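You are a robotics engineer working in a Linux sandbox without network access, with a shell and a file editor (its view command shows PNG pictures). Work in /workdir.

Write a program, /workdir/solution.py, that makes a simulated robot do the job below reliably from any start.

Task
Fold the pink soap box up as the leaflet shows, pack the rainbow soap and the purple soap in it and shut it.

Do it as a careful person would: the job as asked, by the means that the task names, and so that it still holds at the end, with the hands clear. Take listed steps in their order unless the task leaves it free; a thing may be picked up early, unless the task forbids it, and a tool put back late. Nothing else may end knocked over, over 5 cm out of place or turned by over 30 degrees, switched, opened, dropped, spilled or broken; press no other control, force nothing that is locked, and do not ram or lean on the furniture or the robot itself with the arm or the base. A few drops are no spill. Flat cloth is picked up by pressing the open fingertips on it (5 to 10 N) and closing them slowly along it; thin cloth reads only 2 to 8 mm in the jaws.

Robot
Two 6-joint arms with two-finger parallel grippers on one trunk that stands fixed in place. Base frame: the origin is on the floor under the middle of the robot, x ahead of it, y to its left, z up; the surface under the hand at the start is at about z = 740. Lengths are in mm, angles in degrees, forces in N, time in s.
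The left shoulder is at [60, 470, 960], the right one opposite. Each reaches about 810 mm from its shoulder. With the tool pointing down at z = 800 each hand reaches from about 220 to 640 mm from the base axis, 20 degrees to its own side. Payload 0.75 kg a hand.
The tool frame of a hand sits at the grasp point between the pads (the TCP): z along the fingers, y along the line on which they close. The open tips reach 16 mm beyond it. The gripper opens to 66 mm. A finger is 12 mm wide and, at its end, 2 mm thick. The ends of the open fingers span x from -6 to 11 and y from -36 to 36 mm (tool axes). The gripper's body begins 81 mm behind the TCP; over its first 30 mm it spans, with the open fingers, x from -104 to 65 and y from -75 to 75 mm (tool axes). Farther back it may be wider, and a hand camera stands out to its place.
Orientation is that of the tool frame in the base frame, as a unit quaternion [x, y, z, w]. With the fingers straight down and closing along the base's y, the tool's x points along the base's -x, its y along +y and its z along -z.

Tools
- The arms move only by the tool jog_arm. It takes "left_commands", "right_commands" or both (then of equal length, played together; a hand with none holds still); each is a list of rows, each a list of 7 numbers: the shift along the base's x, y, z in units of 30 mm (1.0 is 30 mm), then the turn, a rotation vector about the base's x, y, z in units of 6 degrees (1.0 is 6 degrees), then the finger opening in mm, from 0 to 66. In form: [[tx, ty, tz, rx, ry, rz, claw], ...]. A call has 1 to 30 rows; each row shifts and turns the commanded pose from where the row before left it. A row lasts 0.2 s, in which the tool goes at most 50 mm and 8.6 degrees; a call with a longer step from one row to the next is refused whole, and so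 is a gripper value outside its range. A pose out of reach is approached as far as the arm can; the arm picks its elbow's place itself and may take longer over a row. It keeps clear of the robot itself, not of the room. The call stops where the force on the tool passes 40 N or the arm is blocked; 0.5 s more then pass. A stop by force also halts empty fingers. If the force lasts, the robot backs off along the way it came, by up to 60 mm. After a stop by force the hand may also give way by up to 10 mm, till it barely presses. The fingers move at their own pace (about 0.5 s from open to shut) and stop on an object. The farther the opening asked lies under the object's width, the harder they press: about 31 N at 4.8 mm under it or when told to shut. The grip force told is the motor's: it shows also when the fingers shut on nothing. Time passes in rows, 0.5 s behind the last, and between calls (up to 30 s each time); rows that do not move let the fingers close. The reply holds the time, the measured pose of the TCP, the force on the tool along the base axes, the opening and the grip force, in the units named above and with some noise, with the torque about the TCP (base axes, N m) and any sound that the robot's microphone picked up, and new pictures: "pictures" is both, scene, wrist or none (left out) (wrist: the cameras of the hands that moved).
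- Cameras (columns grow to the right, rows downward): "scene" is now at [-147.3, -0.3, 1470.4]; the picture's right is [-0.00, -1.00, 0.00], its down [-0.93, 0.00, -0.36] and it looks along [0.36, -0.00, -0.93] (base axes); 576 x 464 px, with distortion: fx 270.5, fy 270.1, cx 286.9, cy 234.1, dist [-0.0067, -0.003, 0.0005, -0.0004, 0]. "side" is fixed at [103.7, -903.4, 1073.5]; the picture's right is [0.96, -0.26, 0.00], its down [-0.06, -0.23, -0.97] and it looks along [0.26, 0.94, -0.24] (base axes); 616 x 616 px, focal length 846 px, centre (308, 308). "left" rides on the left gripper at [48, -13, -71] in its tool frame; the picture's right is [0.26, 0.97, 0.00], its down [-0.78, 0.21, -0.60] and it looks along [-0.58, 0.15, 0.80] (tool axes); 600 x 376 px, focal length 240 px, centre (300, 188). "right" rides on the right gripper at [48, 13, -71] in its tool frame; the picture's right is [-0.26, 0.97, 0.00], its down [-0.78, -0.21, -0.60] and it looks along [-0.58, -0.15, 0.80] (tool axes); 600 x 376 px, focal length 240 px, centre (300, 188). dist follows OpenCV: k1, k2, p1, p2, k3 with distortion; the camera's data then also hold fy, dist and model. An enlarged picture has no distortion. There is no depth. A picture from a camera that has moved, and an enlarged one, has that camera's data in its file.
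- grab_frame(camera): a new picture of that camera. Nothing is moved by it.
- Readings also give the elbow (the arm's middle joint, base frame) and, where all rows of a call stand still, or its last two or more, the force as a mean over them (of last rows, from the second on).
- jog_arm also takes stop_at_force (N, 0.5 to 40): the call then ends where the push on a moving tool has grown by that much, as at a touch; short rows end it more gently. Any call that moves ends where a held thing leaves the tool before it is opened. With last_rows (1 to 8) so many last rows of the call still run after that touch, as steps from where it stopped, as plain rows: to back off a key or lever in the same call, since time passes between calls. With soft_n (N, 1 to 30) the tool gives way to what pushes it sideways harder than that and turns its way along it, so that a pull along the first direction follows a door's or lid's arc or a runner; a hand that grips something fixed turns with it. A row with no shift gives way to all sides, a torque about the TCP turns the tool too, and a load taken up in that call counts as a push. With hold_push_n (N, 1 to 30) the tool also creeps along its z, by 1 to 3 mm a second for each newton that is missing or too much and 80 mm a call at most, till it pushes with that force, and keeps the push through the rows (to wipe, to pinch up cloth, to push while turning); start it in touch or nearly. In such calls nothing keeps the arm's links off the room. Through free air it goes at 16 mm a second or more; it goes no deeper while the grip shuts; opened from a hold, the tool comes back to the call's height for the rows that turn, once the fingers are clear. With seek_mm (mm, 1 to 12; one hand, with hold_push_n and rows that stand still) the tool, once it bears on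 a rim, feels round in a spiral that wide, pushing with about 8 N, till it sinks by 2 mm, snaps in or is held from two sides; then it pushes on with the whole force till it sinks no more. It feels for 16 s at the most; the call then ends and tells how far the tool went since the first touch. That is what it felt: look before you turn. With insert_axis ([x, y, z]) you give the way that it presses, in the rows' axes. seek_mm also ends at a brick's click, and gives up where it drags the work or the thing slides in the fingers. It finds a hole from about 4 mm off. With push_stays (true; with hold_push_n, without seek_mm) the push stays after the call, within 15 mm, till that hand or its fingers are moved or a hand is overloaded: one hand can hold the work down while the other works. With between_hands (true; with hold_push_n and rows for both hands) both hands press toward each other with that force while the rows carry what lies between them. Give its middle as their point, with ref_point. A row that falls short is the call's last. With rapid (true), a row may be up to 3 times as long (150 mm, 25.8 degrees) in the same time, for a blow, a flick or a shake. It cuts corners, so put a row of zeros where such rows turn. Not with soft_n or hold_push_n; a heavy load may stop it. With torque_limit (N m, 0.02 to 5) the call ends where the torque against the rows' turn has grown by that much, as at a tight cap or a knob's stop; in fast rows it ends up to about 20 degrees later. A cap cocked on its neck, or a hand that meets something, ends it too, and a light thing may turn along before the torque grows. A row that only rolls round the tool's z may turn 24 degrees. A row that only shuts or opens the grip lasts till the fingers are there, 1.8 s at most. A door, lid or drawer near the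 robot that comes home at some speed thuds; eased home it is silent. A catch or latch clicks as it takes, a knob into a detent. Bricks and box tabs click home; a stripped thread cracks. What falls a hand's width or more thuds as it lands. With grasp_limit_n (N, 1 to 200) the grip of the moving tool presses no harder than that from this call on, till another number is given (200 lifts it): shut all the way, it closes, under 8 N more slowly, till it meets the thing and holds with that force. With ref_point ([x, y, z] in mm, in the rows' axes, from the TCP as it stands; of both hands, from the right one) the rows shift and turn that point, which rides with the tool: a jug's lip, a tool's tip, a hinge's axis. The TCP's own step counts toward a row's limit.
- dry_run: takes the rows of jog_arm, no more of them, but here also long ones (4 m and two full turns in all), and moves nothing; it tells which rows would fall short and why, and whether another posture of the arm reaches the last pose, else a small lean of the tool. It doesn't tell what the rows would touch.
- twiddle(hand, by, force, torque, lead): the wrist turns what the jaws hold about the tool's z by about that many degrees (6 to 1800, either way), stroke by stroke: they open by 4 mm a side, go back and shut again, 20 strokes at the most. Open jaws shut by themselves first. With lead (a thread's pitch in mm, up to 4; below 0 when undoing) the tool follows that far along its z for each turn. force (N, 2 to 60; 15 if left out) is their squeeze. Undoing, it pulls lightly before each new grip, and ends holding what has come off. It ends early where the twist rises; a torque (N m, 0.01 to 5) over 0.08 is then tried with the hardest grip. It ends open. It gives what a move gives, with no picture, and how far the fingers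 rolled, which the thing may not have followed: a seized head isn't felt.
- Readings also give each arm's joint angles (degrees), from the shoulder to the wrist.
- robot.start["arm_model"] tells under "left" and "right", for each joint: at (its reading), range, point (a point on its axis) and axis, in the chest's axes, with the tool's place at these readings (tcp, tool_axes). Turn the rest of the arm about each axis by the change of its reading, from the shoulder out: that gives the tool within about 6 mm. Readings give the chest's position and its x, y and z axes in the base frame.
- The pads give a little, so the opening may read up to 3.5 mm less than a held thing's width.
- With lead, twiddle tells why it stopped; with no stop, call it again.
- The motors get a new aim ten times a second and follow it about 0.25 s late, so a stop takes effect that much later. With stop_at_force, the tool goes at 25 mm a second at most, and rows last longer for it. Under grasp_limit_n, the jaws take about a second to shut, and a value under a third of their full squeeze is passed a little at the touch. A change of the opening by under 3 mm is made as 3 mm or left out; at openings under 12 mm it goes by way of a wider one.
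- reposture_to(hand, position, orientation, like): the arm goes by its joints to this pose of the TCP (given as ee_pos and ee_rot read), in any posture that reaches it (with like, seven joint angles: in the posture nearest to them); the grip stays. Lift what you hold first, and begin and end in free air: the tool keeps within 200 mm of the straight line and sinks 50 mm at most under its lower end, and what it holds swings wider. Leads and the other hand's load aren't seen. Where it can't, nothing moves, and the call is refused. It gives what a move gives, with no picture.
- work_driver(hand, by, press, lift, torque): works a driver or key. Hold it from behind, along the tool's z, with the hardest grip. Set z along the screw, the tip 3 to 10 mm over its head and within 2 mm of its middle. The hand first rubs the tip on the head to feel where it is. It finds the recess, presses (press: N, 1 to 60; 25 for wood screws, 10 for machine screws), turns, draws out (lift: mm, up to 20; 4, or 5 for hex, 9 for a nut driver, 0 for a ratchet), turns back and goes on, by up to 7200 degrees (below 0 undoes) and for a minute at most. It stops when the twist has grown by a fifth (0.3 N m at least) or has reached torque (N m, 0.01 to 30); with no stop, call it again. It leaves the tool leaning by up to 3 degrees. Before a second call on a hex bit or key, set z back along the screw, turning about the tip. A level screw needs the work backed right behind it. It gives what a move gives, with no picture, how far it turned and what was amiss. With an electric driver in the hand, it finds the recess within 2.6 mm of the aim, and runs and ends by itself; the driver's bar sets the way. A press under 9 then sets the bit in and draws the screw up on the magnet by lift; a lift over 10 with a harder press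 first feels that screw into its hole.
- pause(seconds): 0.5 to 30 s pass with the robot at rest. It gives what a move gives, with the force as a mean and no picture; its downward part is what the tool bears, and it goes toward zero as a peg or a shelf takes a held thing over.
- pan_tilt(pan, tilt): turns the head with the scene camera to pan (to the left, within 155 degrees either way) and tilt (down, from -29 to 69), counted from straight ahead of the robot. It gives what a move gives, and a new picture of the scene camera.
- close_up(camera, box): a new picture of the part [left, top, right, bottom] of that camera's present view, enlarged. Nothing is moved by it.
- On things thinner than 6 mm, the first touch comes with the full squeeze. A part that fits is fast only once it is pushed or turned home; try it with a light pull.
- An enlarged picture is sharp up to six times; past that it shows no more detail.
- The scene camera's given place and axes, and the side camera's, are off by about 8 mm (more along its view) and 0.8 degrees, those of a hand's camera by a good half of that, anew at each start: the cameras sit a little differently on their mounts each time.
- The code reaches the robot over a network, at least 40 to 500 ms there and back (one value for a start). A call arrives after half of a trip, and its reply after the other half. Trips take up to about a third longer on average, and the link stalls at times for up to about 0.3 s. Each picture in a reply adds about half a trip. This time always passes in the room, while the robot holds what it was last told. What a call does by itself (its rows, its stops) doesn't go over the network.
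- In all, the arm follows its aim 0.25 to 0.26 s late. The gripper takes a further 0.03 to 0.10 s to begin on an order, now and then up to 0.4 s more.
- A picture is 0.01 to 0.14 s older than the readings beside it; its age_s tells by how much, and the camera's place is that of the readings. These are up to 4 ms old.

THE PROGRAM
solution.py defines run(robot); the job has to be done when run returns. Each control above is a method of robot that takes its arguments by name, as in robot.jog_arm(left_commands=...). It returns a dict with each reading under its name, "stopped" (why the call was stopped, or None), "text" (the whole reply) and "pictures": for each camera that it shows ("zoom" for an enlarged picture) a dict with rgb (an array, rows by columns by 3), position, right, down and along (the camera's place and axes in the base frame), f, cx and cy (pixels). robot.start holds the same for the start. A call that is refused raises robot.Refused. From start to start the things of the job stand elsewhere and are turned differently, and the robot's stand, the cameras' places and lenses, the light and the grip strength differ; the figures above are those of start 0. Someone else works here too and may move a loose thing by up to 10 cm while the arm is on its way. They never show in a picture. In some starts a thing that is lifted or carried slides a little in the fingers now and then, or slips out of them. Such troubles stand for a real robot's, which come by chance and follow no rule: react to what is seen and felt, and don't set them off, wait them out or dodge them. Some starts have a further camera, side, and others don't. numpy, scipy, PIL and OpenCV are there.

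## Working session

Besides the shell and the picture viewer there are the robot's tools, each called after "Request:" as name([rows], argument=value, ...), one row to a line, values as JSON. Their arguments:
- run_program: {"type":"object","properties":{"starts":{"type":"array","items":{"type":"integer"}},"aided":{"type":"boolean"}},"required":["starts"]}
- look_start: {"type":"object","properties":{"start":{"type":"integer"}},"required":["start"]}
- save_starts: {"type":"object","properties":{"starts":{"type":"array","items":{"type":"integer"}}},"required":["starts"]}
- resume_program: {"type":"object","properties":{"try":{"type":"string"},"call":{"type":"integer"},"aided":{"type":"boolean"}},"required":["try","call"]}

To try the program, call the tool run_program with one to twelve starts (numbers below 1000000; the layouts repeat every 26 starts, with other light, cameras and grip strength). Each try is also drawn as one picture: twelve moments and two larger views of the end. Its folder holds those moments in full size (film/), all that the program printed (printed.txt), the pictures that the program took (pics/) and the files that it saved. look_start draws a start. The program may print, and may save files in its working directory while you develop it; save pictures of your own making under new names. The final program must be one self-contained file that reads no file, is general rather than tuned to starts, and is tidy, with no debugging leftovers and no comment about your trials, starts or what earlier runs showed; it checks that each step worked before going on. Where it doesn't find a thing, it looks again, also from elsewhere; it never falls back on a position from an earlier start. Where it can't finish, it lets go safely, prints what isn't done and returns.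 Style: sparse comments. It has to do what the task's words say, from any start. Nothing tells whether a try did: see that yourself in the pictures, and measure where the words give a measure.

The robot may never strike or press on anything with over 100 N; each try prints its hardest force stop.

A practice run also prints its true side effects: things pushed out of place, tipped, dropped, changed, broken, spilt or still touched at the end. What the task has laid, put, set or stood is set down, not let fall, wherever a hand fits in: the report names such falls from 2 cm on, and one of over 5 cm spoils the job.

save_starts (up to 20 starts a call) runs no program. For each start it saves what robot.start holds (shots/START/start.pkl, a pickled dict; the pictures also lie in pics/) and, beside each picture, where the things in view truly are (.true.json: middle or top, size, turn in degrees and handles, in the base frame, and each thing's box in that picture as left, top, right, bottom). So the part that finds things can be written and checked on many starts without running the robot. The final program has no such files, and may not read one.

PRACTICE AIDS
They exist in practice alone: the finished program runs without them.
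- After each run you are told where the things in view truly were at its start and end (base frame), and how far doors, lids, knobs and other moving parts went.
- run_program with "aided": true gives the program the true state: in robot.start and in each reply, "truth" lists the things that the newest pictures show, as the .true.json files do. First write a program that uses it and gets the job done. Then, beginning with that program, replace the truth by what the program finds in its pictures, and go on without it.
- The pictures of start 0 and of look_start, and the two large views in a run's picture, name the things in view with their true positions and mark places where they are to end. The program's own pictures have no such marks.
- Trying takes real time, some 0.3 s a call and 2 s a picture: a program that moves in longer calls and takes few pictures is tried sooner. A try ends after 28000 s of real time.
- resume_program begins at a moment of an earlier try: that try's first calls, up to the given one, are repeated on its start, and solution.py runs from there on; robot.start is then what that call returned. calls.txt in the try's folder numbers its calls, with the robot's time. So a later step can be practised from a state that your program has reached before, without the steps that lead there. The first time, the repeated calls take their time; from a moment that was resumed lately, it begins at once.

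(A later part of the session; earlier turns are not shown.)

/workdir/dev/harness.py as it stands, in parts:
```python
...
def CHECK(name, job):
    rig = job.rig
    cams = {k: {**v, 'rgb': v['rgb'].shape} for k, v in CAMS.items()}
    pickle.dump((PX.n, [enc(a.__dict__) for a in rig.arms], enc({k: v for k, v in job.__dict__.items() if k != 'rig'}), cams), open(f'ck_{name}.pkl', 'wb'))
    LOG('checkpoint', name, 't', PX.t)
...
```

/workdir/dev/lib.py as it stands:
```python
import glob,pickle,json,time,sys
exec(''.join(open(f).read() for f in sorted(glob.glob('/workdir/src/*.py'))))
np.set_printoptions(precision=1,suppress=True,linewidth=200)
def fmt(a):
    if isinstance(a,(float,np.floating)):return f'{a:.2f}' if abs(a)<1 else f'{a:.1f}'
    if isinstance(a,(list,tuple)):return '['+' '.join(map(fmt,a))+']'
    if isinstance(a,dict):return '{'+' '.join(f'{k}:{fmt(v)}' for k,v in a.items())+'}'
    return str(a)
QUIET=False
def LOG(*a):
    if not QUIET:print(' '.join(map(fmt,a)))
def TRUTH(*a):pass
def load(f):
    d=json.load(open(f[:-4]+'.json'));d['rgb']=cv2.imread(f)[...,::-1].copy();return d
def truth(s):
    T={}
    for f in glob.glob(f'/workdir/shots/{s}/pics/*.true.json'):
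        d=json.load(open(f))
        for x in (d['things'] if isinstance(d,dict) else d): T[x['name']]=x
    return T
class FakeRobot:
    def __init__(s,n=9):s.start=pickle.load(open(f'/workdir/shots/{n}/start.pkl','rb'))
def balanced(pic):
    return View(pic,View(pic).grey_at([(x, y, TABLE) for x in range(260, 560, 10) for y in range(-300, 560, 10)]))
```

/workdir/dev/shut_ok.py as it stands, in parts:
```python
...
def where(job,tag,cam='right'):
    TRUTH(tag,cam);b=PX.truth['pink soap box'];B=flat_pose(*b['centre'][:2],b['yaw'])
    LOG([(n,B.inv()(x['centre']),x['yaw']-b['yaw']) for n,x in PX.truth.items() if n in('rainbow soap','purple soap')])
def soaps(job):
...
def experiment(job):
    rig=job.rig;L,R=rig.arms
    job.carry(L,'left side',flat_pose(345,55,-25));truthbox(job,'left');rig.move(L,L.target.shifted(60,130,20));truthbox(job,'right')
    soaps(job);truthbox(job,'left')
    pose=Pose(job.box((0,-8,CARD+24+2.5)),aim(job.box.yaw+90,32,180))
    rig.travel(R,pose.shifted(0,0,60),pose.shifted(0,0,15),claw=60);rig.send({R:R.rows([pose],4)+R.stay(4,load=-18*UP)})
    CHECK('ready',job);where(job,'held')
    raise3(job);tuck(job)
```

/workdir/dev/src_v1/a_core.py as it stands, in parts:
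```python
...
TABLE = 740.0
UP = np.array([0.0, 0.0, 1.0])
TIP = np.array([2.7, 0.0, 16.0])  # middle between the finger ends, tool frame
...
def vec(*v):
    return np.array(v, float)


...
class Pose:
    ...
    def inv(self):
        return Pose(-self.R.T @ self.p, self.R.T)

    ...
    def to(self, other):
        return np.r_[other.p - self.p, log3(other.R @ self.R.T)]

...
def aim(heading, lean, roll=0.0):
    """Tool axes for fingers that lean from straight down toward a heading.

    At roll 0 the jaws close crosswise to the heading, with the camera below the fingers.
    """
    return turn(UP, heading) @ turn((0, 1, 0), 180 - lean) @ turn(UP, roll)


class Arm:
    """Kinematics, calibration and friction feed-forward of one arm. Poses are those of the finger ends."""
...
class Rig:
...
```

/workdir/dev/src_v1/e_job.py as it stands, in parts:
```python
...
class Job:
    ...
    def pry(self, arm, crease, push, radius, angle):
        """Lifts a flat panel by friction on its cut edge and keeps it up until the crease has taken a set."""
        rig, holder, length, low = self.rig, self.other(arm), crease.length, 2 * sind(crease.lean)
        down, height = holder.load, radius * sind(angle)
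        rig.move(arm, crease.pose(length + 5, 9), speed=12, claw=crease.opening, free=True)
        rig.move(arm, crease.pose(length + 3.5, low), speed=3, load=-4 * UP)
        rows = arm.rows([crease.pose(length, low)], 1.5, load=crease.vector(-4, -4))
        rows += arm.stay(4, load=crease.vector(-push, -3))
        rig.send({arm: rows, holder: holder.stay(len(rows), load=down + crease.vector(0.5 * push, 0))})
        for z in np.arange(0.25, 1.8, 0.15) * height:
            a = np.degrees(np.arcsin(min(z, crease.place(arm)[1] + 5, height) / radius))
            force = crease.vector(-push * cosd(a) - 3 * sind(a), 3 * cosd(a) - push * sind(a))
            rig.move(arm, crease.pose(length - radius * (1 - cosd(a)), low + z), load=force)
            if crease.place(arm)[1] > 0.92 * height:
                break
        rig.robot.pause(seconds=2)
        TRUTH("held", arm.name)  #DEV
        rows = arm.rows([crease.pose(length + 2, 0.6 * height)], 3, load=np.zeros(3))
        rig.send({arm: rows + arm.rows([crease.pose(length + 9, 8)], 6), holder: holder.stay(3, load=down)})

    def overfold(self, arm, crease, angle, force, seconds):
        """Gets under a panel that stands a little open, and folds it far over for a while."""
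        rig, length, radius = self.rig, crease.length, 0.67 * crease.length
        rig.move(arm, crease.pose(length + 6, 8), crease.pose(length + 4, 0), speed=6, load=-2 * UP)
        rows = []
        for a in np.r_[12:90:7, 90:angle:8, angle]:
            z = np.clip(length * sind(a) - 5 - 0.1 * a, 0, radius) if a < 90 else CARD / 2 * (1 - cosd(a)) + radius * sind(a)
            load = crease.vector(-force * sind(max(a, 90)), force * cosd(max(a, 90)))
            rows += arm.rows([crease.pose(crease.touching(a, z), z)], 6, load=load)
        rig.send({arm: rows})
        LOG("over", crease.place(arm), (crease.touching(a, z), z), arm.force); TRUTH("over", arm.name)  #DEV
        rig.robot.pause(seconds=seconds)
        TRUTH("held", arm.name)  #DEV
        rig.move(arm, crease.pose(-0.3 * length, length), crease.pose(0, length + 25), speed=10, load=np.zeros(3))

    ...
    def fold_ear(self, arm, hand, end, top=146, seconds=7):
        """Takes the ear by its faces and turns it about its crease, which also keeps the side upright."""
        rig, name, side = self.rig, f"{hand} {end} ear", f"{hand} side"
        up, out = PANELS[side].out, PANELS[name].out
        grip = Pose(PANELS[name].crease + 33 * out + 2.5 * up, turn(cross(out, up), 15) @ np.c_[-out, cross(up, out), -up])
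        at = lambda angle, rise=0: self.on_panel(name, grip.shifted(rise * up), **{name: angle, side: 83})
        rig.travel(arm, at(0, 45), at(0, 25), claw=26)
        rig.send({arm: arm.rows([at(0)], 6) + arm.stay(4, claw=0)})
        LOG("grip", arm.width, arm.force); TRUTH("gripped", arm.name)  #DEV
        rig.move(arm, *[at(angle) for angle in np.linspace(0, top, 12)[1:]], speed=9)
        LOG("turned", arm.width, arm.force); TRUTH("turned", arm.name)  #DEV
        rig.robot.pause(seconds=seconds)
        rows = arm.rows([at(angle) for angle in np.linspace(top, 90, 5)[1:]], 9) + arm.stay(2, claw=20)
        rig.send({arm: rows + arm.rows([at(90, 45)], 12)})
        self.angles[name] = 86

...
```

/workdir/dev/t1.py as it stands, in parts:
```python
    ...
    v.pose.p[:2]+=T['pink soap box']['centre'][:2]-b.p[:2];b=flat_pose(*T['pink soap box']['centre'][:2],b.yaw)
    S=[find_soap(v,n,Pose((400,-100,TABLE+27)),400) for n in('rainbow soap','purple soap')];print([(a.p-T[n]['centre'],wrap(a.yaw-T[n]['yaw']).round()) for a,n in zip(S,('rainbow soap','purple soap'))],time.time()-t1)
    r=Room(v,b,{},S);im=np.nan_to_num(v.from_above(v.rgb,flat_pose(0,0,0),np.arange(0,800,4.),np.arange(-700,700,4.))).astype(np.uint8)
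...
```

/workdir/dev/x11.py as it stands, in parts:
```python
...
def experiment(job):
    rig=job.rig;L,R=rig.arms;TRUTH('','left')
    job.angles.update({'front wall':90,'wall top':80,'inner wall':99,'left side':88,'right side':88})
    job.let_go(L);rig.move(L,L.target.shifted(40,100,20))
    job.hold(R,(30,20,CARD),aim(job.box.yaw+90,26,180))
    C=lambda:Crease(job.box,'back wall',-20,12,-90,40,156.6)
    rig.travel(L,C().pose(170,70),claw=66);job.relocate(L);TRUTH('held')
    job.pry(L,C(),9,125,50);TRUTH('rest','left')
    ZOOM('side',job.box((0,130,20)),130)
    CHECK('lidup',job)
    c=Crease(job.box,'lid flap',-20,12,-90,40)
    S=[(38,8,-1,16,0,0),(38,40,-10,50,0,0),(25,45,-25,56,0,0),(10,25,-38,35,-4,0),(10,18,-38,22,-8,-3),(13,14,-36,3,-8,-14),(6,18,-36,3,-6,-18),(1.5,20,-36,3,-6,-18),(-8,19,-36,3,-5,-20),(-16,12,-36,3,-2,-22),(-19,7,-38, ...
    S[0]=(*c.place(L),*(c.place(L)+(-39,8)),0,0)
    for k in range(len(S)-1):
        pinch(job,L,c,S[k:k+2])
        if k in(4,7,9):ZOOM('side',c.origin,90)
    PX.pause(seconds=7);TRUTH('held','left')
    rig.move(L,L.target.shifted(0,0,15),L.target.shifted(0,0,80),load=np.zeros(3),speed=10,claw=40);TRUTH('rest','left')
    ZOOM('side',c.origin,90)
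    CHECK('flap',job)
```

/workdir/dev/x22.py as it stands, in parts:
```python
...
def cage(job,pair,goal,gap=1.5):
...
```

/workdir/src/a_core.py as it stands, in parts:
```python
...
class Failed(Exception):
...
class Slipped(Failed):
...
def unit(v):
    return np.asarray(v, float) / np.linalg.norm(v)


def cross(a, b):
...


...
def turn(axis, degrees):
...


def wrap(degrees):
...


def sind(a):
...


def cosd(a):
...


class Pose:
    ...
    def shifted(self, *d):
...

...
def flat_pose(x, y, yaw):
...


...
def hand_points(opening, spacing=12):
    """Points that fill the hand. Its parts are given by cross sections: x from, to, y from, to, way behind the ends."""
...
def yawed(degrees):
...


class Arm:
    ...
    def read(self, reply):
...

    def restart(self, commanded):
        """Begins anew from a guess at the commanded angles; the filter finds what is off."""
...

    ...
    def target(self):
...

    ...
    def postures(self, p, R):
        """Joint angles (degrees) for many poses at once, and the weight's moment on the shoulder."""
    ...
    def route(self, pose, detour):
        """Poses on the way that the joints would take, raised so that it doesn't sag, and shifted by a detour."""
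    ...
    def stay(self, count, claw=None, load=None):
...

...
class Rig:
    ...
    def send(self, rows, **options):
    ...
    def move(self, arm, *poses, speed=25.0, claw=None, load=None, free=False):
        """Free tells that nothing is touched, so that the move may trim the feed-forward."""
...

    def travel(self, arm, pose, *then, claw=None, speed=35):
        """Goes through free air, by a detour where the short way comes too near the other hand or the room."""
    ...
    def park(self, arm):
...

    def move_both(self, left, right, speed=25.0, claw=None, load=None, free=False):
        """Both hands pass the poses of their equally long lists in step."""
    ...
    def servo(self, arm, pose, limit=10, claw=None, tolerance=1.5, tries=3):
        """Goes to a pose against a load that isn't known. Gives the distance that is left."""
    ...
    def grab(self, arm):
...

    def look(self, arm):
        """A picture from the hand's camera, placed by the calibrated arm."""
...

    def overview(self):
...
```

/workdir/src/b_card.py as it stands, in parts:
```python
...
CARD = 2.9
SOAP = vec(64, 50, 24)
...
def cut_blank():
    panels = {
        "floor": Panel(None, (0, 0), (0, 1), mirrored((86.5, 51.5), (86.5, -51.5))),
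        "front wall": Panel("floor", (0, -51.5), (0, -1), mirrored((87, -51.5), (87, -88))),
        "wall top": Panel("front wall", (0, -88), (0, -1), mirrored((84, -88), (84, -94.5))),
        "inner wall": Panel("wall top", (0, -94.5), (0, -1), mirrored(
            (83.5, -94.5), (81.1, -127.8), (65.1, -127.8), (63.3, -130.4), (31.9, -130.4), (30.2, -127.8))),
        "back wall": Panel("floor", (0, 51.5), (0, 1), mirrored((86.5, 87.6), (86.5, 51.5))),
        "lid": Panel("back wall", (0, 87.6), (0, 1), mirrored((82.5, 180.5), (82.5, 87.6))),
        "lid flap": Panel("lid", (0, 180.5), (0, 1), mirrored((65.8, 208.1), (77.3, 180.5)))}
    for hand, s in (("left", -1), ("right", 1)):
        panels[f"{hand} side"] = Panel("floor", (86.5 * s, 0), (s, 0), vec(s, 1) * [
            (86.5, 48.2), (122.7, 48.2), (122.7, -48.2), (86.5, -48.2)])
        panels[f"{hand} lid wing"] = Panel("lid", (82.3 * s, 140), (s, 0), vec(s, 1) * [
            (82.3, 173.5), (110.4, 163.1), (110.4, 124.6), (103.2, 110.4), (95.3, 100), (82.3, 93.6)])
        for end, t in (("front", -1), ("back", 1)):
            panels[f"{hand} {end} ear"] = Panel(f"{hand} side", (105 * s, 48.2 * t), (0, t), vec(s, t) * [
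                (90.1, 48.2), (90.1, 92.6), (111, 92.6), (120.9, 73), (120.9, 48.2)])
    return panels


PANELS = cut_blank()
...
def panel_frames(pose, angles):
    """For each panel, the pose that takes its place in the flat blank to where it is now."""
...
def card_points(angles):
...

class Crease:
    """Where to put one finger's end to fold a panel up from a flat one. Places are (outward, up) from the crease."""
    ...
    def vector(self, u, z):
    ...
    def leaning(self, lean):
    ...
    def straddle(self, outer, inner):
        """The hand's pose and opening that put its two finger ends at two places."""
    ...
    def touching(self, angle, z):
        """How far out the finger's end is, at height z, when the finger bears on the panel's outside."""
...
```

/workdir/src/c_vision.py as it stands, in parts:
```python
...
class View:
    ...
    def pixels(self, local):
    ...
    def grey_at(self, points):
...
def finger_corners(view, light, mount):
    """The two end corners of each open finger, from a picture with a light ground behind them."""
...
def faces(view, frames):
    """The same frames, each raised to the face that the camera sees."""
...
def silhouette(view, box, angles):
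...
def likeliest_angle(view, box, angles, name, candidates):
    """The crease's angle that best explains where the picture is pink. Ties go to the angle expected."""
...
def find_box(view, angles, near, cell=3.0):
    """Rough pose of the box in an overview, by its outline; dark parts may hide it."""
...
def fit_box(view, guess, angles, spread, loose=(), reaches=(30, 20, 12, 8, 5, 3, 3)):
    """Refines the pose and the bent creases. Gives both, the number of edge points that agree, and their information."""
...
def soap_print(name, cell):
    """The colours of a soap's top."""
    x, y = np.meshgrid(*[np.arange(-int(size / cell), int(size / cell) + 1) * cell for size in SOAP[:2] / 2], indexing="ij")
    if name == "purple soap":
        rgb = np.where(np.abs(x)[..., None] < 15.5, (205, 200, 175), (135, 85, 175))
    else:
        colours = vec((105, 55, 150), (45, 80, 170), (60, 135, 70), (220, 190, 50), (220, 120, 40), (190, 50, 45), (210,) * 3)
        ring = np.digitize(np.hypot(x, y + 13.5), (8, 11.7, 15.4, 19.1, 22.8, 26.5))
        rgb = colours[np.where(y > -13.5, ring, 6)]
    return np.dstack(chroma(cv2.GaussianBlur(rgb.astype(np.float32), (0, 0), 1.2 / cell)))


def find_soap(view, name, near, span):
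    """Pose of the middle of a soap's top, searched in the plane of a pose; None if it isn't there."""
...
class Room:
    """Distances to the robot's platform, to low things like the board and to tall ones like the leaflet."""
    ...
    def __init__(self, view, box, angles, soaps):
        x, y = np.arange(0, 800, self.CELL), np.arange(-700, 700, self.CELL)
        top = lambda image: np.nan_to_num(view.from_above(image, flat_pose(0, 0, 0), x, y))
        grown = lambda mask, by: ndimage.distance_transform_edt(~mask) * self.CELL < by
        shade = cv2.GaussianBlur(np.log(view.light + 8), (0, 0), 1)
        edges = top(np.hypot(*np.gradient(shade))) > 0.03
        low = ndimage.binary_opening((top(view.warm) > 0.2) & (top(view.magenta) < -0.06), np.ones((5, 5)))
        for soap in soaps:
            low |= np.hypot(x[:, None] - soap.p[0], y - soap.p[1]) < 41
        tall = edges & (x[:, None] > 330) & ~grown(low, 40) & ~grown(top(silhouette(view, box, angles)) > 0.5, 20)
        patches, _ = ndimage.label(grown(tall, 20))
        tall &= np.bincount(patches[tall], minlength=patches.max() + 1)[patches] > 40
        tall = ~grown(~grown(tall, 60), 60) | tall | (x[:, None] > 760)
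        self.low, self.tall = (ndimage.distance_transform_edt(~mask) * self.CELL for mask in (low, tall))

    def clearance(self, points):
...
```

View /workdir/dev/m.png

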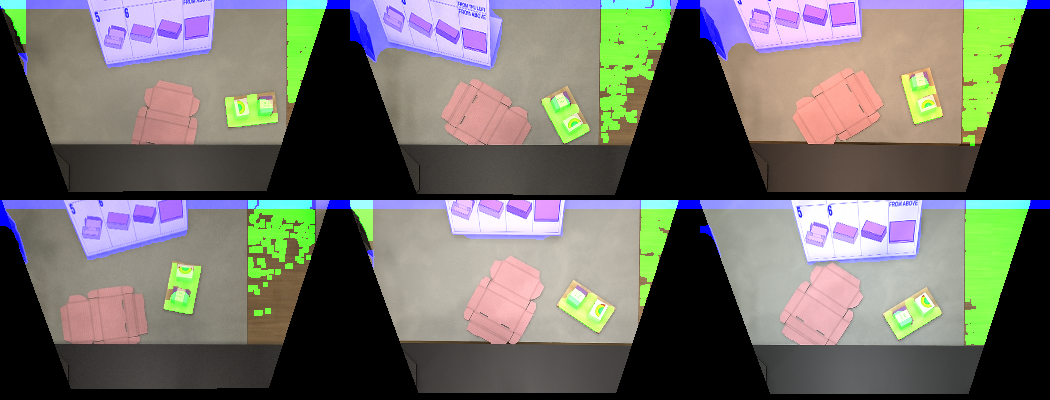

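```bash
cd /workdir; python3 - <<'E'
s=open('/workdir/src/c_vision.py').read()
a=s.index('        low = ndimage.binary_opening');b=s.index('        patches, _ =')
s=s[:a]+'''        low = (top(view.warm) > 0.2) & (top(view.magenta) < 0.05)
        for soap in soaps:
            low |= np.hypot(x[:, None] - soap.p[0], y - soap.p[1]) < 46
        low = ndimage.binary_opening(low, np.ones((5, 5)))
        robot = ndimage.binary_opening(top(view.light) < 70, np.ones((4, 4)))
        known = grown(low | robot, 32) | grown(top(silhouette(view, box, angles)) > 0.5, 20)
        tall = edges & (x[:, None] > 330) & ~known
'''+s[b:]
open('/workdir/src/c_vision.py','w').write(s)
E
cat > src/d_calib.py <<'E'


def viewpoint(arm, point, R):
    """A pose from which the hand's camera sees the point clear of the fingers, or None."""
    p = point - R @ (vec(45, 0, -87) + 230 * unit((-0.35, 0, 1)))
    p = np.clip(p, (270, -np.inf, TABLE + 90), (450, np.inf, np.inf)) + np.outer(np.arange(0, 250, 10), (0, arm.sign, 0))
    q = arm.postures(p, np.tile(R, (len(p), 1, 1)))[0]
    usable = (q[:, 2] > 28) & (q[:, 2] < 150) & (q[:, 4] > 18) & (q[:, 4] < 120) & (np.abs(q[:, 5]) < 160)
    return Pose(p[usable.argmax()], R) if usable.any() else None


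def calibrate(rig, blank):
    """Fits joint zeros and camera mounts of both arms to pictures of the blank. Gives the blank's pose."""
    shots, fingers = [], []
    table = [(x, y, TABLE) for x in range(260, 540, 10) for y in range(-100, 450, 10)]
    for arm in rig.arms:
        s, views, arm.cal = arm.sign, [], Arm.CAL_MEAN.copy()
        for heading, lean, roll in ((50, 5, 0), (90, 35, 0), (90, 40, 80), (100, 20, 30), (10, 30, 0),
                                    (10, 35, -70), (50, 40, -80), (60, 10, 50)):
            pose = viewpoint(arm, blank((0, 20, 0)), aim(-s * heading, lean, -s * roll))
            if pose is None:
                continue
            rig.travel(arm, pose, claw=66)
            if rig.grey.get(arm.name) is None:
                rig.grey[arm.name] = rig.grab(arm).grey_at(table)
            view = rig.grab(arm)
            views.append(view)
            found, _, count, information = fit_box(view, blank, {}, vec(20, 20, 10, 4, 4, 5),
                                                   reaches=(45, 30, 20, 12, 8, 5, 3, 3))
            LOG("shot", arm.name, count, found.p - blank.p, view.grey_at(table))  #DEV
            if count > 90:
                spread = np.linalg.inv(information + 1e-4 * np.eye(6)) * 0.4 ** 2
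                spread += np.diag(np.r_[[0.7] * 3, np.radians([0.15] * 3)] ** 2)
                shots.append((arm, arm.q, arm.side, arm.mount(view), view.pose.inv() * found,
                              np.linalg.cholesky(np.linalg.inv(spread)).T))
        if sum(shot[0] is arm for shot in shots) < 3:
            raise Failed(f"the {arm.name} camera doesn't see the blank well")
        ground = np.percentile([view.light for view in views], 80, axis=0)
        fingers.append((view, arm.mount(view), finger_corners(view, ground, arm.mount(view))))
        rig.park(arm)
    corners = TIP + [[x, y, 0] for y in (-33, 33) for x in (5, -5)]

    def unpack(x):
        cals = [Arm.CAL_MEAN + Arm.CAL_SD * part for part in np.split(x[3:], 2)]
        return flat_pose(blank.p[0] + x[0], blank.p[1] + x[1], blank.yaw + x[2] / 3), dict(zip(rig.arms, cals))

    def errors(x):
        pose, cals = unpack(x)
        parts = [weight @ pose.to(arm.camera(mount, q, side, cals[arm]) * seen)
                 for arm, q, side, mount, seen, weight in shots]
        for cal, (view, mount, seen) in zip(cals.values(), fingers):
            camera = mount.step(np.r_[cal[14:17], np.radians(cal[17:])])
            parts.append((view.pixels(camera.inv()(corners)) - seen).ravel() / 0.5)
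        return np.concatenate(parts + [x[3:]])

    fit = least_squares(errors, np.zeros(3 + 2 * len(Arm.CAL_SD)), loss="soft_l1", f_scale=2.5)
    pose, cals = unpack(fit.x)
    for arm in rig.arms:
        arm.cal = cals[arm]
    LOG("calib", len(shots), fit.cost, pose.p, pose.yaw, [a.cal for a in rig.arms], fit.fun[6 * len(shots):][:16])  #DEV
    return pose
E
cat > src/e_plan.py <<'E'


NO_FORCE = np.zeros(3)
HOLD_FORCE = -26 * UP
HOLDS = [aim(*angles) for angles in product(range(0, 360, 30), (12, 24, 35), (180, 90, -90, 0))]
# Corners of the blank that a closed hand can push into: place and direction.
NOTCHES = {"lid left": (-100, 97.5, -20), "lid right": (100, 97.5, 200), "front left": (-89, -98, 45), "front right": (89, -98, 135)}


def excess(value, good, worst):
    return np.maximum((value - good) / (worst - good), 0) ** 2


def holding(spot, R):
    return Pose(vec(*spot, CARD + 5 * abs(R[2, 0])), R)


class Part:
    """A piece of work. Each way of doing it is a list of (pose, opening, force) in the box's frame."""

    def __init__(self, ways, spot=None, by_helper=False):
        self.ways, self.spot, self.by_helper = ways, spot, by_helper


class Stage:
    """Parts that are done with the box in one place, the helper holding it down at their spots."""

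    def __init__(self, name, parts, result, perform, workers=("left", "right")):
        self.name, self.parts, self.result, self.perform, self.workers = name, parts, result, perform, workers
        self.crowding = self.costs = None


class Cage:
    """Two closed hands stand in notches of the flat blank and push it between them."""

    def __init__(self, arms, notches, leans):
        self.arms, self.notches = arms, [NOTCHES[name] for name in notches]
        self.turns = aim(-80, leans[0], -90), aim(62, leans[1], 90)
        self.label = notches, leans  #DEV

    def places(self, gap, z):
        return [vec(x - gap * cosd(heading), y - gap * sind(heading), z) for x, y, heading in self.notches]


class Grip:
    """One hand has a side wall by its faces."""

    def __init__(self, arm, name, angle, flip, lean):
        panel = PANELS[name]
        pose = Pose(panel.crease + (panel.length - 15) * panel.out, np.c_[flip * panel.axis, flip * UP, -panel.out])
        self.arm, self.pose = arm, panel_frames(ORIGIN, {name: angle})[name] * pose * Pose((0, 0, 0), turn((0, 1, 0), lean))
        self.label = arm.name, name, flip, lean  #DEV


class Planner:
    """Finds where on the table a stage is easy for both arms, and how to slide the box there.

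    Boxes are rows of x, y, yaw. Each term of a cost is 1 at its limit.
    """

    AXES = np.arange(260, 501, 20), np.arange(-100, 381, 20), np.arange(-180, 180, 10)
    REGRIP, PER_MM = 0.12, 0.0003

    def __init__(self, rig):
        self.rig = rig
        self.grid = np.array(list(product(*self.AXES)), float)

    @staticmethod
    def world(boxes, points):
        return np.c_[boxes[:, :2], np.full(len(boxes), TABLE)][:, None] + points @ yawed(-boxes[:, 2])

    def effort(self, arm, p, R, opening, force, limit):
        q, moment = arm.postures(p, R)
        out = p - arm.points[1]
        radius = np.hypot(out[:, 0], out[:, 1])
        moment += (radius * force[..., 2] - out[:, 2] * (force * out)[:, :2].sum(1) / radius) / 1000
        pushes = np.abs(force[..., :2]).max(initial=0) > 5
        terms = np.array([excess(q[:, 1], 52, 67), excess(q[:, 2], 60, 24), excess(np.abs(q[:, 3]), 100, 150),
                          excess(q[:, 4], 40, 15), excess(q[:, 4], 108, 120), excess(np.abs(q[:, 5]), 135, 163),
                          excess(moment, 9.5, 13), excess(radius, *((390, 310) if pushes else (330, 230))),
                          excess(p[:, 0], Room.TABLE_EDGE + 20, Room.TABLE_EDGE) * (p[:, 2] < TABLE + 10)])
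        cost = np.where(terms.max(0) <= limit, terms.sum(0), np.inf)
        alive = np.isfinite(cost)
        gap = self.rig.room.clearance(p[alive, None] + hand_points(opening, 999) @ R[alive].swapaxes(1, 2)).min(1)
        cost[alive] += np.where(excess(gap, 25, 7) <= limit, excess(gap, 25, 7), np.inf)
        return cost, q[:, 5]

    def hardest(self, arm, boxes, keys, limit):
        """The cost of the worst pose of a way, whose roll must not pass the wrist's stop."""
        cost, roll = np.zeros(len(boxes)), np.full(len(boxes), np.nan)
        for pose, opening, force in keys:
            alive = np.isfinite(cost)
            R = yawed(boxes[alive, 2])
            own, now = self.effort(arm, self.world(boxes[alive], pose.p[None])[:, 0], R @ pose.R, round(opening), R @ force, limit)
            cost[alive] = np.where(np.abs(now - roll[alive]) > 150, np.inf, np.maximum(cost[alive], own))
            roll[alive] = now
        return cost

    def room_for(self, boxes, angles, limit):
        gap = self.rig.room.clearance(self.world(boxes, card_points(angles)[::3])).min(1)
        overhang = Room.TABLE_EDGE - self.world(boxes, PANELS["floor"].rim[::4])[..., 0].min(1)
        terms = np.array([excess(gap, 35, 8), excess(overhang, 0, 60)])
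        return np.where(terms.max(0) <= limit, terms.sum(0), np.inf) / 2

    @staticmethod
    def crowding(part, states):
        """For each way and each hold, how near the holding hand comes to the working one and to raised card."""
        if part.spot is None:
            return np.zeros((len(part.ways), len(HOLDS)))
        card = np.concatenate([card_points(angles) for angles in states])
        hands = np.array([holding(part.spot, R)(hand_points(0)) for R in HOLDS])
        gap = lambda points: cKDTree(points).query(hands, distance_upper_bound=30)[0].min(1).clip(0, 30)
        cost = np.array([excess(gap(np.concatenate([pose(hand_points(round(opening))) for pose, opening, _ in keys])), 26, 13)
                         for keys in part.ways.values()]) + excess(gap(card[card[:, 2] > 8]), 14, 7)
        return np.where(cost <= 1, cost / 2, np.inf)

    def assess(self, stage, boxes, angles, limit=1.0):
        """The stage's cost for each box, and for the first box the worker, the hold and the way of each part."""
        states = angles, {**angles, **stage.result}
        if stage.crowding is None:
            stage.crowding = [self.crowding(part, states) for part in stage.parts]
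        base = np.max([self.room_for(boxes, state, limit) for state in states], 0)
        best, choice = np.full(len(boxes), np.inf), None
        spots = {part.spot for part in stage.parts if part.spot}
        holds = [h for h in range(len(HOLDS)) if all(np.isfinite(c[:, h]).any() for c in stage.crowding)] if spots else [0]
        wrist = lambda pose: pose((0, 0, -215))
        for worker in (arm for arm in self.rig.arms if arm.name in stage.workers):
            helper, cells, tables = self.rig.other(worker), np.flatnonzero(np.isfinite(base)), []
            for part in stage.parts:
                tables.append(np.array([self.hardest(helper if part.by_helper else worker, boxes[cells], keys, limit)
                                        for keys in part.ways.values()]))
                alive = np.isfinite(tables[-1]).any(0)
                cells, tables = cells[alive], [table[:, alive] for table in tables]
            outward = worker.sign * yawed(boxes[cells, 2])[:, 1]
            for h in holds if len(cells) else []:
                held = [(holding(spot, HOLDS[h]), 0, HOLD_FORCE) for spot in spots]
                total, ways = base[cells] + 0.6 * self.hardest(helper, boxes[cells], held, limit), []
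                for part, table, crowding in zip(stage.parts, tables, stage.crowding):
                    table = table + crowding[:, h, None]
                    if part.spot:
                        apart = [np.array([wrist(key[0]) - wrist(holding(part.spot, HOLDS[h])) for key in keys]) @ outward.T
                                 for keys in part.ways.values()]
                        table = table + excess(np.array([way.min(0) for way in apart]), 130, 60)
                    total = total + table.min(0) / len(stage.parts) ** 0.5
                    ways.append(list(part.ways)[table[:, 0].argmin()])
                if cells[0] == 0 and total[0] < best[0]:
                    choice = worker, HOLDS[h], ways
                best[cells] = np.minimum(best[cells], total)
        return best, choice

    def handles(self, angles):
        walls = [name for name in ("left side", "right side") if angles.get(name, 0) > 60]
        if walls:
            return [Grip(arm, name, angles[name], flip, lean)
                    for arm, name, flip, lean in product(self.rig.arms, walls, (1, -1), (-25, 0, 25))]
        pairs = ("lid left", "lid right"), ("front left", "lid right"), ("front right", "lid left")
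        return [Cage(self.rig.arms, pair[::order], leans) for pair, order, leans in product(pairs, (1, -1), ((8, 22), (8, 34)))]

    def handling(self, handle, boxes, limit):
        if isinstance(handle, Grip):
            return self.hardest(handle.arm, boxes, [(handle.pose, 26, NO_FORCE), (handle.pose.shifted(0, 0, 45), 26, NO_FORCE)], limit)
        tips = self.world(boxes, np.array(handle.places(12, 0)))
        cost = excess(tips[:, 0, 1] - tips[:, 1, 1], 110, 50)
        cost[cost > limit] = np.inf
        for k, (arm, R) in enumerate(zip(handle.arms, handle.turns)):
            cost += self.effort(arm, tips[:, k], np.tile(R, (len(boxes), 1, 1)), 0, NO_FORCE, limit)[0]
        return cost

    @staticmethod
    def apart(a, b):
        d = a - b
        return np.sqrt(d[..., 0] ** 2 + d[..., 1] ** 2 + (2 * wrap(d[..., 2])) ** 2)

    def ways_from(self, here, angles):
        """Shortest paths through a layer of the grid for each handle; the last layer is the box let go."""
        handles, count = self.handles(angles), len(self.grid)
        room = self.room_for(self.grid, angles, 1.0)
        free, ids = np.flatnonzero(np.isfinite(room)), np.arange(count).reshape(*map(len, self.AXES))
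        steps = np.concatenate([np.c_[ids.ravel(), np.roll(ids, shift, (0, 1, 2)).ravel()]
                                for shift in product((-1, 0, 1), repeat=3) if any(shift)])
        lengths = self.apart(self.grid[steps[:, 0]], self.grid[steps[:, 1]])
        steps, lengths = steps[lengths < 40], lengths[lengths < 40]
        first = self.apart(self.grid, here)
        let_go, source, edges = len(handles) * count, (len(handles) + 1) * count, []
        for k, handle in enumerate(handles):
            cost = np.full(count, np.inf)
            cost[free] = room[free] + self.handling(handle, self.grid[free], 1.0)
            cells = np.flatnonzero(np.isfinite(cost))
            weight = self.PER_MM * lengths * (1 + 2 * cost[steps].sum(1))
            usable, near = np.isfinite(weight), cells[first[cells] < 45]
            grip = self.REGRIP + self.handling(handle, here[None], 1.3)[0] / 4 + 3 * self.PER_MM * first[near]
            edges += [np.c_[steps[usable] + k * count, weight[usable]],
                      np.c_[cells + let_go, cells + k * count, self.REGRIP + cost[cells] / 4],
                      np.c_[cells + k * count, cells + let_go, 1e-6 + cost[cells] / 8],
                      np.c_[np.full(len(near), source), near + k * count, grip][np.isfinite(grip)]]
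        start, end, weight = np.concatenate(edges).T
        graph = sparse.csr_matrix((weight, (start.astype(int), end.astype(int))), (source + 1,) * 2)
        distance, previous = dijkstra(graph, indices=source, return_predecessors=True)

        def first_leg(cell):
            nodes = [let_go + cell]
            while previous[nodes[-1]] != source:
                nodes.append(previous[nodes[-1]])
            nodes = np.array(nodes[::-1])
            path = np.r_[[here], self.grid[nodes[:np.argmax(nodes >= let_go)] % count]]
            path[:, 2] = here[2] + np.r_[0, np.cumsum(wrap(np.diff(path[:, 2])))]
            for _ in range(2):
                path[1:-1] = (path[:-2] + 2 * path[1:-1] + path[2:]) / 4
            return handles[nodes[0] // count], [flat_pose(*row) for row in path]

        return distance[let_go:source], first_leg

    def plan(self, stages, box, angles, patience):
        """The stage to do next, with either how to do it here or the next slide of the box."""
        here = vec(*box.p[:2], box.yaw)
        cost, choice, stage = min(((cost[0], choice, stage) for stage in stages
                                   for cost, choice in [self.assess(stage, here[None], angles, 1.3)]), key=lambda x: x[0])
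        if cost > patience + self.REGRIP:
            distance, first_leg = self.ways_from(here, angles)
            for other in stages:
                if other.costs is None:
                    other.costs = self.assess(other, self.grid, angles)[0]
            there = min(stages, key=lambda other: (other.costs + distance).min())
            cell = np.argmin(there.costs + distance)
            LOG("plan", there.name, "here", cost, "there", self.grid[cell], there.costs[cell], distance[cell], "best", there.costs.min())  #DEV
            if there.costs[cell] + distance[cell] + patience < cost:
                return there, None, first_leg(cell)
        if choice is None:
            raise Failed(f"there is no place within reach for the {stage.name}")
        LOG("do", stage.name, here, cost, choice[0].name, [k for k in product(range(0, 360, 30), (12, 24, 35), (180, 90, -90, 0)) if np.allclose(aim(*k), choice[1])], choice[2])  #DEV
        return stage, choice, None
E
cat > src/f_job.py <<'E'


ROLLS = (90, -90)
SOAP_PLACES = {"rainbow soap": -35, "purple soap": 35}
SOAP_GRIPS = list(product((0, 14, 27), (0, 180)))
# Front wall: way of one finger that curls it over (outward, up, lean), then of both fingers that take it between them.
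CURL = [(46, 35, 12), (34, 42, 14), (20, 48, 17), (6, 53, 20), (-7, 55, 20), (-17, 52, 18), (-22, 47, 15), (-22, 42, 12)]
ROLL_IN = [((60, 62), (32, 80)), ((57, 36), (29, 56)), ((42, 36), (14, 56)), ((28, 33), (0, 55)), ((16, 29), (-12, 51)),
           ((7, 24), (-21, 44)), ((5, 22), (-23, 37)), ((3, 20), (-23, 30)), ((2, 17), (-21, 23)), ((2, 12), (-20, 16)),
           ((2, 9), (-19, 11))]
# Lid flap: outer finger, inner finger, force.
LEVER = [(38, 3, -18, 28, 0, 0), (14, 3, -42, 28, -3, 0), (14, 7, -42, 18, -8, -1), (15, 12, -40, 8, -8, -5),
         (13, 14, -38, 3, -8, -14), (6, 18, -38, 3, -6, -18)]
# Lid: back wall's angle, lid's angle, how far below its edge the fingers bear, their lean.
LIFT_LID = [(4, 5, 10, 36), (14, 10, 12, 38), (30, 14, 15, 38), (50, 16, 22, 40), (70, 16, 28, 40), (88, 18, 32, 40), (88, 28, 34, 40)]
TIP_LID = [(88, 28, 34, 40), (88, 45, 36, 42), (86, 60, 38, 45), (84, 73, 40, 45)]
SINK_LID = [(84, 73, 40, 45), (84, 78, 40, 45), (85, 82, 40, 45), (86, 85, 40, 45)]


def ear_grip(name, angle, flip, rise=0):
    panel = PANELS[name]
    up, out = PANELS[panel.parent].out, panel.out
    axes = turn(cross(out, up), 15) @ np.c_[-flip * out, flip * cross(up, out), -up]
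    return panel_frames(ORIGIN, {name: angle, panel.parent: 83})[name] * Pose(panel.crease + 33 * out + (2.5 + rise) * up, axes)


def soap_grip(lean, roll):
    return Pose((0, 0, -12), aim(0, lean, roll))


def soap_place(x, yaw):
    return Pose((x, 3, CARD + SOAP[2]), turn(UP, yaw))


def behind_lid(box):
    return Crease(box, "back wall", 180, 0, lean=36)


def on_lid(box, wall, lid, below, lean):
    """Where the hand bears on the lid from behind, and the direction into the lid."""
    crease, both = behind_lid(box), wall + lid
    along, outside = vec(cosd(both), sind(both)), vec(sind(both), -cosd(both))
    edge = vec(0, CARD / 2) + 36.1 * vec(cosd(wall), sind(wall)) + 94 * along + CARD / 2 * outside
    across, flank = vec(cosd(lean), -sind(lean)), vec(sind(lean - 22), cosd(lean - 22))
    end = edge - below * flank + 5 * across if flank @ outside < 0 else edge - below * along + 5 * across * np.sign(across @ outside)
    return crease.pose(*end, lean), crease.vector(*-outside)


ON_SOAPS = Pose((0, -8, CARD + SOAP[2] + 2.5), aim(90, 32, 180))


def at_front(y, z, lean, roll):
    return Pose((0, y, z), aim(90, lean, roll))


class Job:
    def __init__(self, robot):
        self.robot, self.rig = robot, Rig(robot)
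        self.planner = Planner(self.rig)
        self.box, self.angles, self.soaps, self.packed = flat_pose(350, 100, 0), {}, {}, set()
        self.scene_error, self.held_at = np.zeros(3), None

    # Looking

    def survey(self):
        view = self.rig.overview()
        view.pose.p -= self.scene_error
        rough = find_box(view, self.angles, self.box.p[:2])
        box = fit_box(view, rough, self.angles, vec(10, 10, 1, 0.1, 0.1, 5), reaches=(8, 5, 3))[0]
        self.box = flat_pose(*box.p[:2], box.yaw)
        for name in SOAP_PLACES:
            self.soaps[name] = find_soap(view, name, Pose((400, -50, TABLE + 27)), 450) or self.soaps.get(name)
        loose = [soap for name, soap in self.soaps.items() if soap and name not in self.packed]
        self.rig.room = Room(view, self.box, self.angles, loose)
        TRUTH("survey", None, self.box)  #DEV

    def prepare(self):
        self.scene_error = np.zeros(3)
        self.survey()
        before = self.box
        calibrated = calibrate(self.rig, before)
        self.scene_error = before.p - calibrated.p
        self.survey()
        if np.abs(calibrated.to(self.box) * (1, 1, 1, 0, 0, 100)).max() > 6:
            raise Failed("the blank moved while it was measured")
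        self.box = calibrated

    def locate(self, arm, **expected):
        """Corrects the box's pose by the hand's camera, and measures the creases that are named with a guess."""
        view, spread = self.rig.look(arm), vec(15, 15, 1.5, 0.4, 0.4, 5)
        angles = {**self.angles, **expected}
        box = self.box
        for name in expected:
            angles[name] = likeliest_angle(view, box, angles, name, range(0, 131, 5))
        box, fitted, count, _ = fit_box(view, box, angles, spread, expected)
        card = view.card[silhouette(view, box, fitted)]
        agreement = (card > 0).sum() / max(1, (card != 0).sum())
        LOG("locate", arm.name, count, agreement, self.box.to(box)[:3], {n: (angles[n], fitted[n]) for n in expected}); TRUTH("", None, box); KEEP(view, box, fitted)  #DEV
        if count < 20 or agreement < 0.7:
            raise Failed("the box isn't where it was expected")
        self.box = flat_pose(*box.p[:2], box.yaw)
        self.angles.update({name: max(0, fitted[name]) for name in expected})

    # Holding and moving the box

    def hold(self, arm, spot, R):
        if self.held_at == spot:
            return
        pose = self.box * holding(spot, R)
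        if self.held_at:
            self.let_go(arm, 20)
            self.rig.move(arm, pose.shifted(0, 0, 15), speed=15, free=True)
        else:
            self.rig.travel(arm, pose.shifted(0, 0, 70), pose.shifted(0, 0, 15), claw=0)
        self.held_at = spot
        self.rig.send({arm: arm.rows([pose], 4) + arm.stay(4, load=HOLD_FORCE)})

    def let_go(self, arm, rise=70):
        pose, self.held_at = arm.target, None
        self.rig.send({arm: arm.stay(3, load=NO_FORCE) + arm.rows([pose.shifted(0, 0, 8), pose.shifted(0, 0, rise)], 20)})

    def set_to(self, arm, hover, opening, spot, hold):
        """Brings the worker over its work and the helper down on the box."""
        self.rig.travel(arm, self.box * hover, claw=opening)
        if self.held_at != spot:
            self.locate(arm)
            self.hold(self.rig.other(arm), spot, hold)
        self.locate(arm)

    def push_between(self, cage, path):
        rig = self.rig
        at = lambda box, gap, z: [[Pose(box(place), R)] for place, R in zip(cage.places(gap, z), cage.turns)]
        for arm, (pose,) in zip(rig.arms, at(self.box, 20, 65)):
            rig.travel(arm, pose, claw=30)
        starts = []
        for k, arm in enumerate(rig.arms):
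            self.locate(arm)
            starts.append(self.box)
        each = lambda gap, z: [at(box, gap, z)[k] for k, box in enumerate(starts)]
        if np.linalg.norm(self.box.p - path[0].p) > 25:
            return
        rig.move_both(*each(14, 8), speed=12, claw=0, free=True)
        rig.move_both(*each(12, 0), speed=3, load=-5 * UP)
        rig.move_both(*each(1.5, 0), speed=4)
        steps = [at(box, 1.5, 0) for box in path[1:]]
        rig.move_both(*[[step[k][0] for step in steps] for k in (0, 1)], speed=10)
        self.box = path[-1]
        rig.move_both(*at(self.box, 10, 0), speed=5)
        rig.move_both(*at(self.box, 20, 65), speed=15, claw=30, load=NO_FORCE)
        self.locate(rig.left)

    def carry(self, grip, path):
        rig, arm = self.rig, grip.arm
        rig.park(rig.other(arm))
        above = grip.pose.shifted(0, 0, 30) * Pose((0, 0, -35))
        rig.travel(arm, self.box * above, claw=30)
        self.locate(arm)
        if np.linalg.norm(self.box.p - path[0].p) > 25:
            return
        start = self.box * grip.pose
        rig.send({arm: arm.rows([start * Pose((0, 0, -24))], 15) + arm.rows([start], 6) + arm.stay(4, claw=0)})
        LOG("carry", arm.width)  #DEV
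        if arm.width < 0.9:
            raise Failed("the hand missed the wall")
        rig.move(arm, *[box * grip.pose for box in path[1:]], speed=12)
        self.box = path[-1]
        rig.send({arm: arm.stay(2, claw=30) + arm.rows([self.box * grip.pose * Pose((0, 0, -24)), self.box * above], 15)})
        self.locate(arm)

    # Folding

    def pry(self, arm, crease, push, radius, angle):
        """Lifts a flat panel by friction on its cut edge and keeps it up until the crease has taken a set."""
        rig, holder, length, low = self.rig, self.rig.other(arm), crease.length, 2 * sind(crease.lean)
        height = radius * sind(angle)
        rig.move(arm, crease.pose(length + 5, 9), speed=12, claw=crease.opening, free=True)
        rig.move(arm, crease.pose(length + 3.5, low), speed=3, load=-4 * UP)
        rows = arm.rows([crease.pose(length, low)], 1.5, load=crease.vector(-4, -4))
        rows += arm.stay(4, load=crease.vector(-push, -3))
        rig.send({arm: rows, holder: holder.stay(len(rows), load=HOLD_FORCE + crease.vector(0.5 * push, 0))})
        LOG("pressed", crease.place(arm) - (length, 0)); TRUTH("", arm.name)  #DEV
        for z in np.arange(0.25, 1.8, 0.15) * height:
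            a = np.degrees(np.arcsin(min(z, crease.place(arm)[1] + 5, height) / radius))
            force = crease.vector(-push * cosd(a) - 3 * sind(a), 3 * cosd(a) - push * sind(a))
            rig.move(arm, crease.pose(length - radius * (1 - cosd(a)), low + z), load=force)
            if crease.place(arm)[1] > 0.92 * height:
                break
        self.robot.pause(seconds=2)
        LOG("pried", crease.place(arm) - (length, 0), height); TRUTH("", arm.name)  #DEV
        rows = arm.rows([crease.pose(length + 2, 0.6 * height)], 3, load=NO_FORCE)
        rig.send({arm: rows + arm.rows([crease.pose(length + 9, 8)], 6), holder: holder.stay(3, load=HOLD_FORCE)})

    def overfold(self, arm, crease, angle, seconds):
        """Gets under a panel that stands a little open, and folds it far over for a while."""
        rig, length, radius = self.rig, crease.length, 0.67 * crease.length
        rig.move(arm, crease.pose(length + 8, 8), speed=12, claw=crease.opening)
        rig.move(arm, crease.pose(length + 4, 0), speed=6, load=-2 * UP)
        rows = []
        for a in np.r_[12:90:7, 90:angle:8, angle]:
            z = np.clip(length * sind(a) - 5 - 0.1 * a, 0, radius) if a < 90 else CARD / 2 * (1 - cosd(a)) + radius * sind(a)
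            load = 4 * crease.vector(-sind(max(a, 90)), cosd(max(a, 90)))
            rows += arm.rows([crease.pose(crease.touching(a, z), z)], 6, load=load)
        rig.send({arm: rows})
        self.robot.pause(seconds=seconds)
        LOG("over", crease.place(arm) - (crease.touching(a, z), z)); TRUTH("", arm.name)  #DEV
        rig.move(arm, crease.pose(-0.3 * length, length), crease.pose(0, length + 20), crease.pose(-15, length + 35),
                 speed=10, load=NO_FORCE)

    def fold_part(self, name, opening, spot):
        ways = {}
        for roll in ROLLS:
            wide, crease = Crease(ORIGIN, name, roll, 40), Crease(ORIGIN, name, roll, opening)
            length = crease.length
            ways[roll] = [(wide.pose(length + 12, 60), 40, NO_FORCE), (wide.pose(length + 5, 0), 40, wide.vector(-15, 0)),
                          (wide.pose(length - 6, 20), 40, wide.vector(-15, -3)), (crease.pose(0, 22), opening, crease.vector(-10, 0)),
                          (crease.pose(-0.6 * length, 12), opening, NO_FORCE), (crease.pose(-15, length + 35), opening, NO_FORCE)]
        return Part(ways, spot)

    def fold_up(self, arm, name, roll, opening, spot, hold, angle, seconds, enough):
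        for _ in range(3):
            if self.angles.get(name, 0) >= enough:
                return
            length = PANELS[name].length
            self.set_to(arm, Crease(ORIGIN, name, roll, 40).pose(length + 12, 60), 40, spot, hold)
            if self.angles.get(name, 0) < 20:
                self.pry(arm, Crease(self.box, name, roll, 40), 16, length, 35 if length > 30 else 45)
            self.overfold(arm, Crease(self.box, name, roll, opening), angle, seconds)
            self.locate(arm, **{name: 0.58 * angle})
        if self.angles[name] < enough:
            raise Failed(f"the {name} doesn't stay up")

    def fold_ear(self, arm, name, flip):
        """Takes the ear by its faces and turns it about its crease, which also keeps the side upright."""
        rig = self.rig
        at = lambda angle, rise=0: self.box * ear_grip(name, angle, flip, rise)
        rig.travel(arm, at(0, 50), claw=26)
        self.locate(arm)
        rig.send({arm: arm.rows([at(0, 25)], 15) + arm.rows([at(0)], 6) + arm.stay(4, claw=0)})
        LOG("ear", arm.width)  #DEV
        if arm.width < 0.9:
            raise Failed(f"the hand missed the {name}")
        rig.move(arm, *[at(angle) for angle in np.linspace(0, 146, 12)[1:]], speed=9)
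        LOG("turned", arm.width); TRUTH("", arm.name)  #DEV
        if arm.width < 0.9:
            raise Slipped(f"the {name} slipped from the fingers")
        self.robot.pause(seconds=7)
        rows = arm.rows([at(angle) for angle in np.linspace(146, 90, 5)[1:]], 9) + arm.stay(2, claw=20)
        rig.send({arm: rows + arm.rows([at(90, 50)], 12)})
        self.angles[name] = 86

    def side_stage(self, hand):
        name, ears = f"{hand} side", [f"{hand} {end} ear" for end in ("front", "back")]
        spot = tuple(-28 * PANELS[name].out[:2])
        twists = [Part({flip: [(ear_grip(ear, angle, flip, rise), 26, NO_FORCE)
                               for angle, rise in ((0, 50), (0, 0), (35, 0), (70, 0), (110, 0), (146, 0), (90, 50))]
                        for flip in (1, -1)}, spot) for ear in ears]

        def perform(arm, hold, ways):
            self.fold_up(arm, name, ways[0], 40, spot, hold, 137, 7, 68)
            self.hold(self.rig.other(arm), spot, hold)
            for ear, flip in zip(ears, ways[1:]):
                if self.angles.get(ear, 0) < 75:
                    self.fold_ear(arm, ear, flip)

        return Stage(name, [self.fold_part(name, 40, spot), *twists], {name: 79, **dict.fromkeys(ears, 86)}, perform)

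    def wing_stage(self, hand):
        name = f"{hand} lid wing"
        spot = -38 * PANELS[name].out[0], 135

        def perform(arm, hold, ways):
            self.fold_up(arm, name, ways[0], 22, spot, hold, 166, 4, 87)

        return Stage(name, [self.fold_part(name, 22, spot)], {name: 96}, perform)

    def front_stage(self):
        front = lambda box, roll: Crease(box, "front wall", roll, 30, length=76.3)
        curls, rolls, spots = {}, {}, ((0, 40), (0, 68))
        for roll in ROLLS:
            crease = front(ORIGIN, roll)
            curls[roll] = [(crease.pose(70, 70), 30, NO_FORCE), (crease.pose(85, 0), 30, crease.vector(-10, 0)),
                           *[(crease.pose(*place), 30, crease.vector(-6, 0)) for place in CURL[::2] + CURL[-1:]]]
            rolls[roll] = [(*crease.straddle(*places), crease.vector(-6, 0)) for places in ROLL_IN[::2]]
        result = {"front wall": 90, "wall top": 80, "inner wall": 99, "left side": 88.5, "right side": 88.5}

        def perform(arm, hold, ways):
            self.set_to(arm, curls[ways[0]][0][0], 30, spots[0], hold)
            self.curl(arm, front(self.box, ways[0]))
            self.hold(self.rig.other(arm), spots[1], hold)
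            self.roll_in(arm, front(self.box, ways[1]))
            self.angles.update(result)
            self.locate(arm)

        return Stage("front wall", [Part(curls, spots[0]), Part(rolls, spots[1])], result, perform)

    def curl(self, arm, crease):
        """Raises the front wall and bends its two further creases over."""
        rig = self.rig
        self.pry(arm, crease, 10, 48, 42)
        rig.move(arm, crease.pose(82, 6), crease.pose(79, 0), speed=6, load=-2 * UP)
        rows = []
        for a in (4, 8, 12, 18, 24, 30):
            z = max(76 * sind(a) - 5 - 0.2 * a, 0)
            rows += arm.rows([crease.pose(crease.touching(a, z) - 1.5 - a / 30, z)], 5, load=crease.vector(-3, 1))
        rig.send({arm: rows})
        TRUTH("raised", arm.name)  #DEV
        for place in CURL:
            rig.servo(arm, crease.pose(*place), tolerance=3, tries=2)
        self.robot.pause(seconds=3)
        LOG("curled", crease.place(arm)); TRUTH("", arm.name)  #DEV
        rig.move(arm, crease.pose(-20, 52, 20), crease.pose(-5, 75, 20), crease.pose(40, 85, 20), speed=10, load=NO_FORCE)
        self.angles.update({"front wall": 46, "wall top": 37, "inner wall": 9})
        self.locate(arm, **{"front wall": 46})

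    def roll_in(self, arm, crease):
        """Takes the curled wall between the fingers, draws it down into the box and squeezes till the tabs click."""
        rig = self.rig
        pose, opening = crease.straddle(*ROLL_IN[0])
        rig.travel(arm, pose, claw=opening)
        for places in ROLL_IN[1:]:
            pose, opening = crease.straddle(*places)
            rig.servo(arm, pose, 12, opening, 2, 3)
            LOG(places, crease.out @ (arm.pose.p - pose.p), arm.pose.p[2] - pose.p[2], arm.width - opening, rig.servoed); TRUTH("", arm.name)  #DEV
        clicks = 0
        for middle, lean in ((-7, 0), (-6, 7), (-5, 14), (-4, 7), *[(-3.5, 0), (-3.5, 10)] * 3, (-3.5, 0)):
            pose = Pose(crease.origin + crease.vector(middle, 9.5), crease.leaning(lean))
            with suppress(Slipped):
                clicks += rig.send({arm: arm.rows([pose], 3, claw=0, load=NO_FORCE) + arm.stay(2)})["text"].count("click")
            LOG("rock", middle, lean, arm.width, clicks); TRUTH("", arm.name)  #DEV
            if clicks >= 2:
                break
        rig.send({arm: arm.stay(3, claw=30) + arm.rows([pose.shifted(0, 0, 70)], 15)})
        if clicks < 2:
            raise Failed("the tabs didn't click")

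    def flap_stage(self):
        lid = lambda box, roll: Crease(box, "back wall", roll, 40, length=156.6)
        flap = lambda box, roll: Crease(box, "lid flap", roll, 40)
        ways, spot = {}, (0, 15)
        for roll in ROLLS:
            crease = lid(ORIGIN, roll)
            ways[roll] = [(crease.pose(168, 70), 40, NO_FORCE), (crease.pose(165, 0), 40, crease.vector(-9, 0)),
                          (crease.pose(112, 96), 40, crease.vector(-8, -5)),
                          *[(*flap(ORIGIN, roll).straddle(step[:2], step[2:4]), crease.vector(*step[4:])) for step in LEVER[1::2]]]

        def perform(arm, hold, rolls):
            self.set_to(arm, ways[rolls[0]][0][0], 40, spot, hold)
            reach = 4.0
            for _ in range(4):
                if self.angles.get("lid flap", 0) < 25:
                    self.pry(arm, lid(self.box, rolls[0]), 9, 125, 50)
                self.lever_flap(arm, flap(self.box, rolls[0]), reach)
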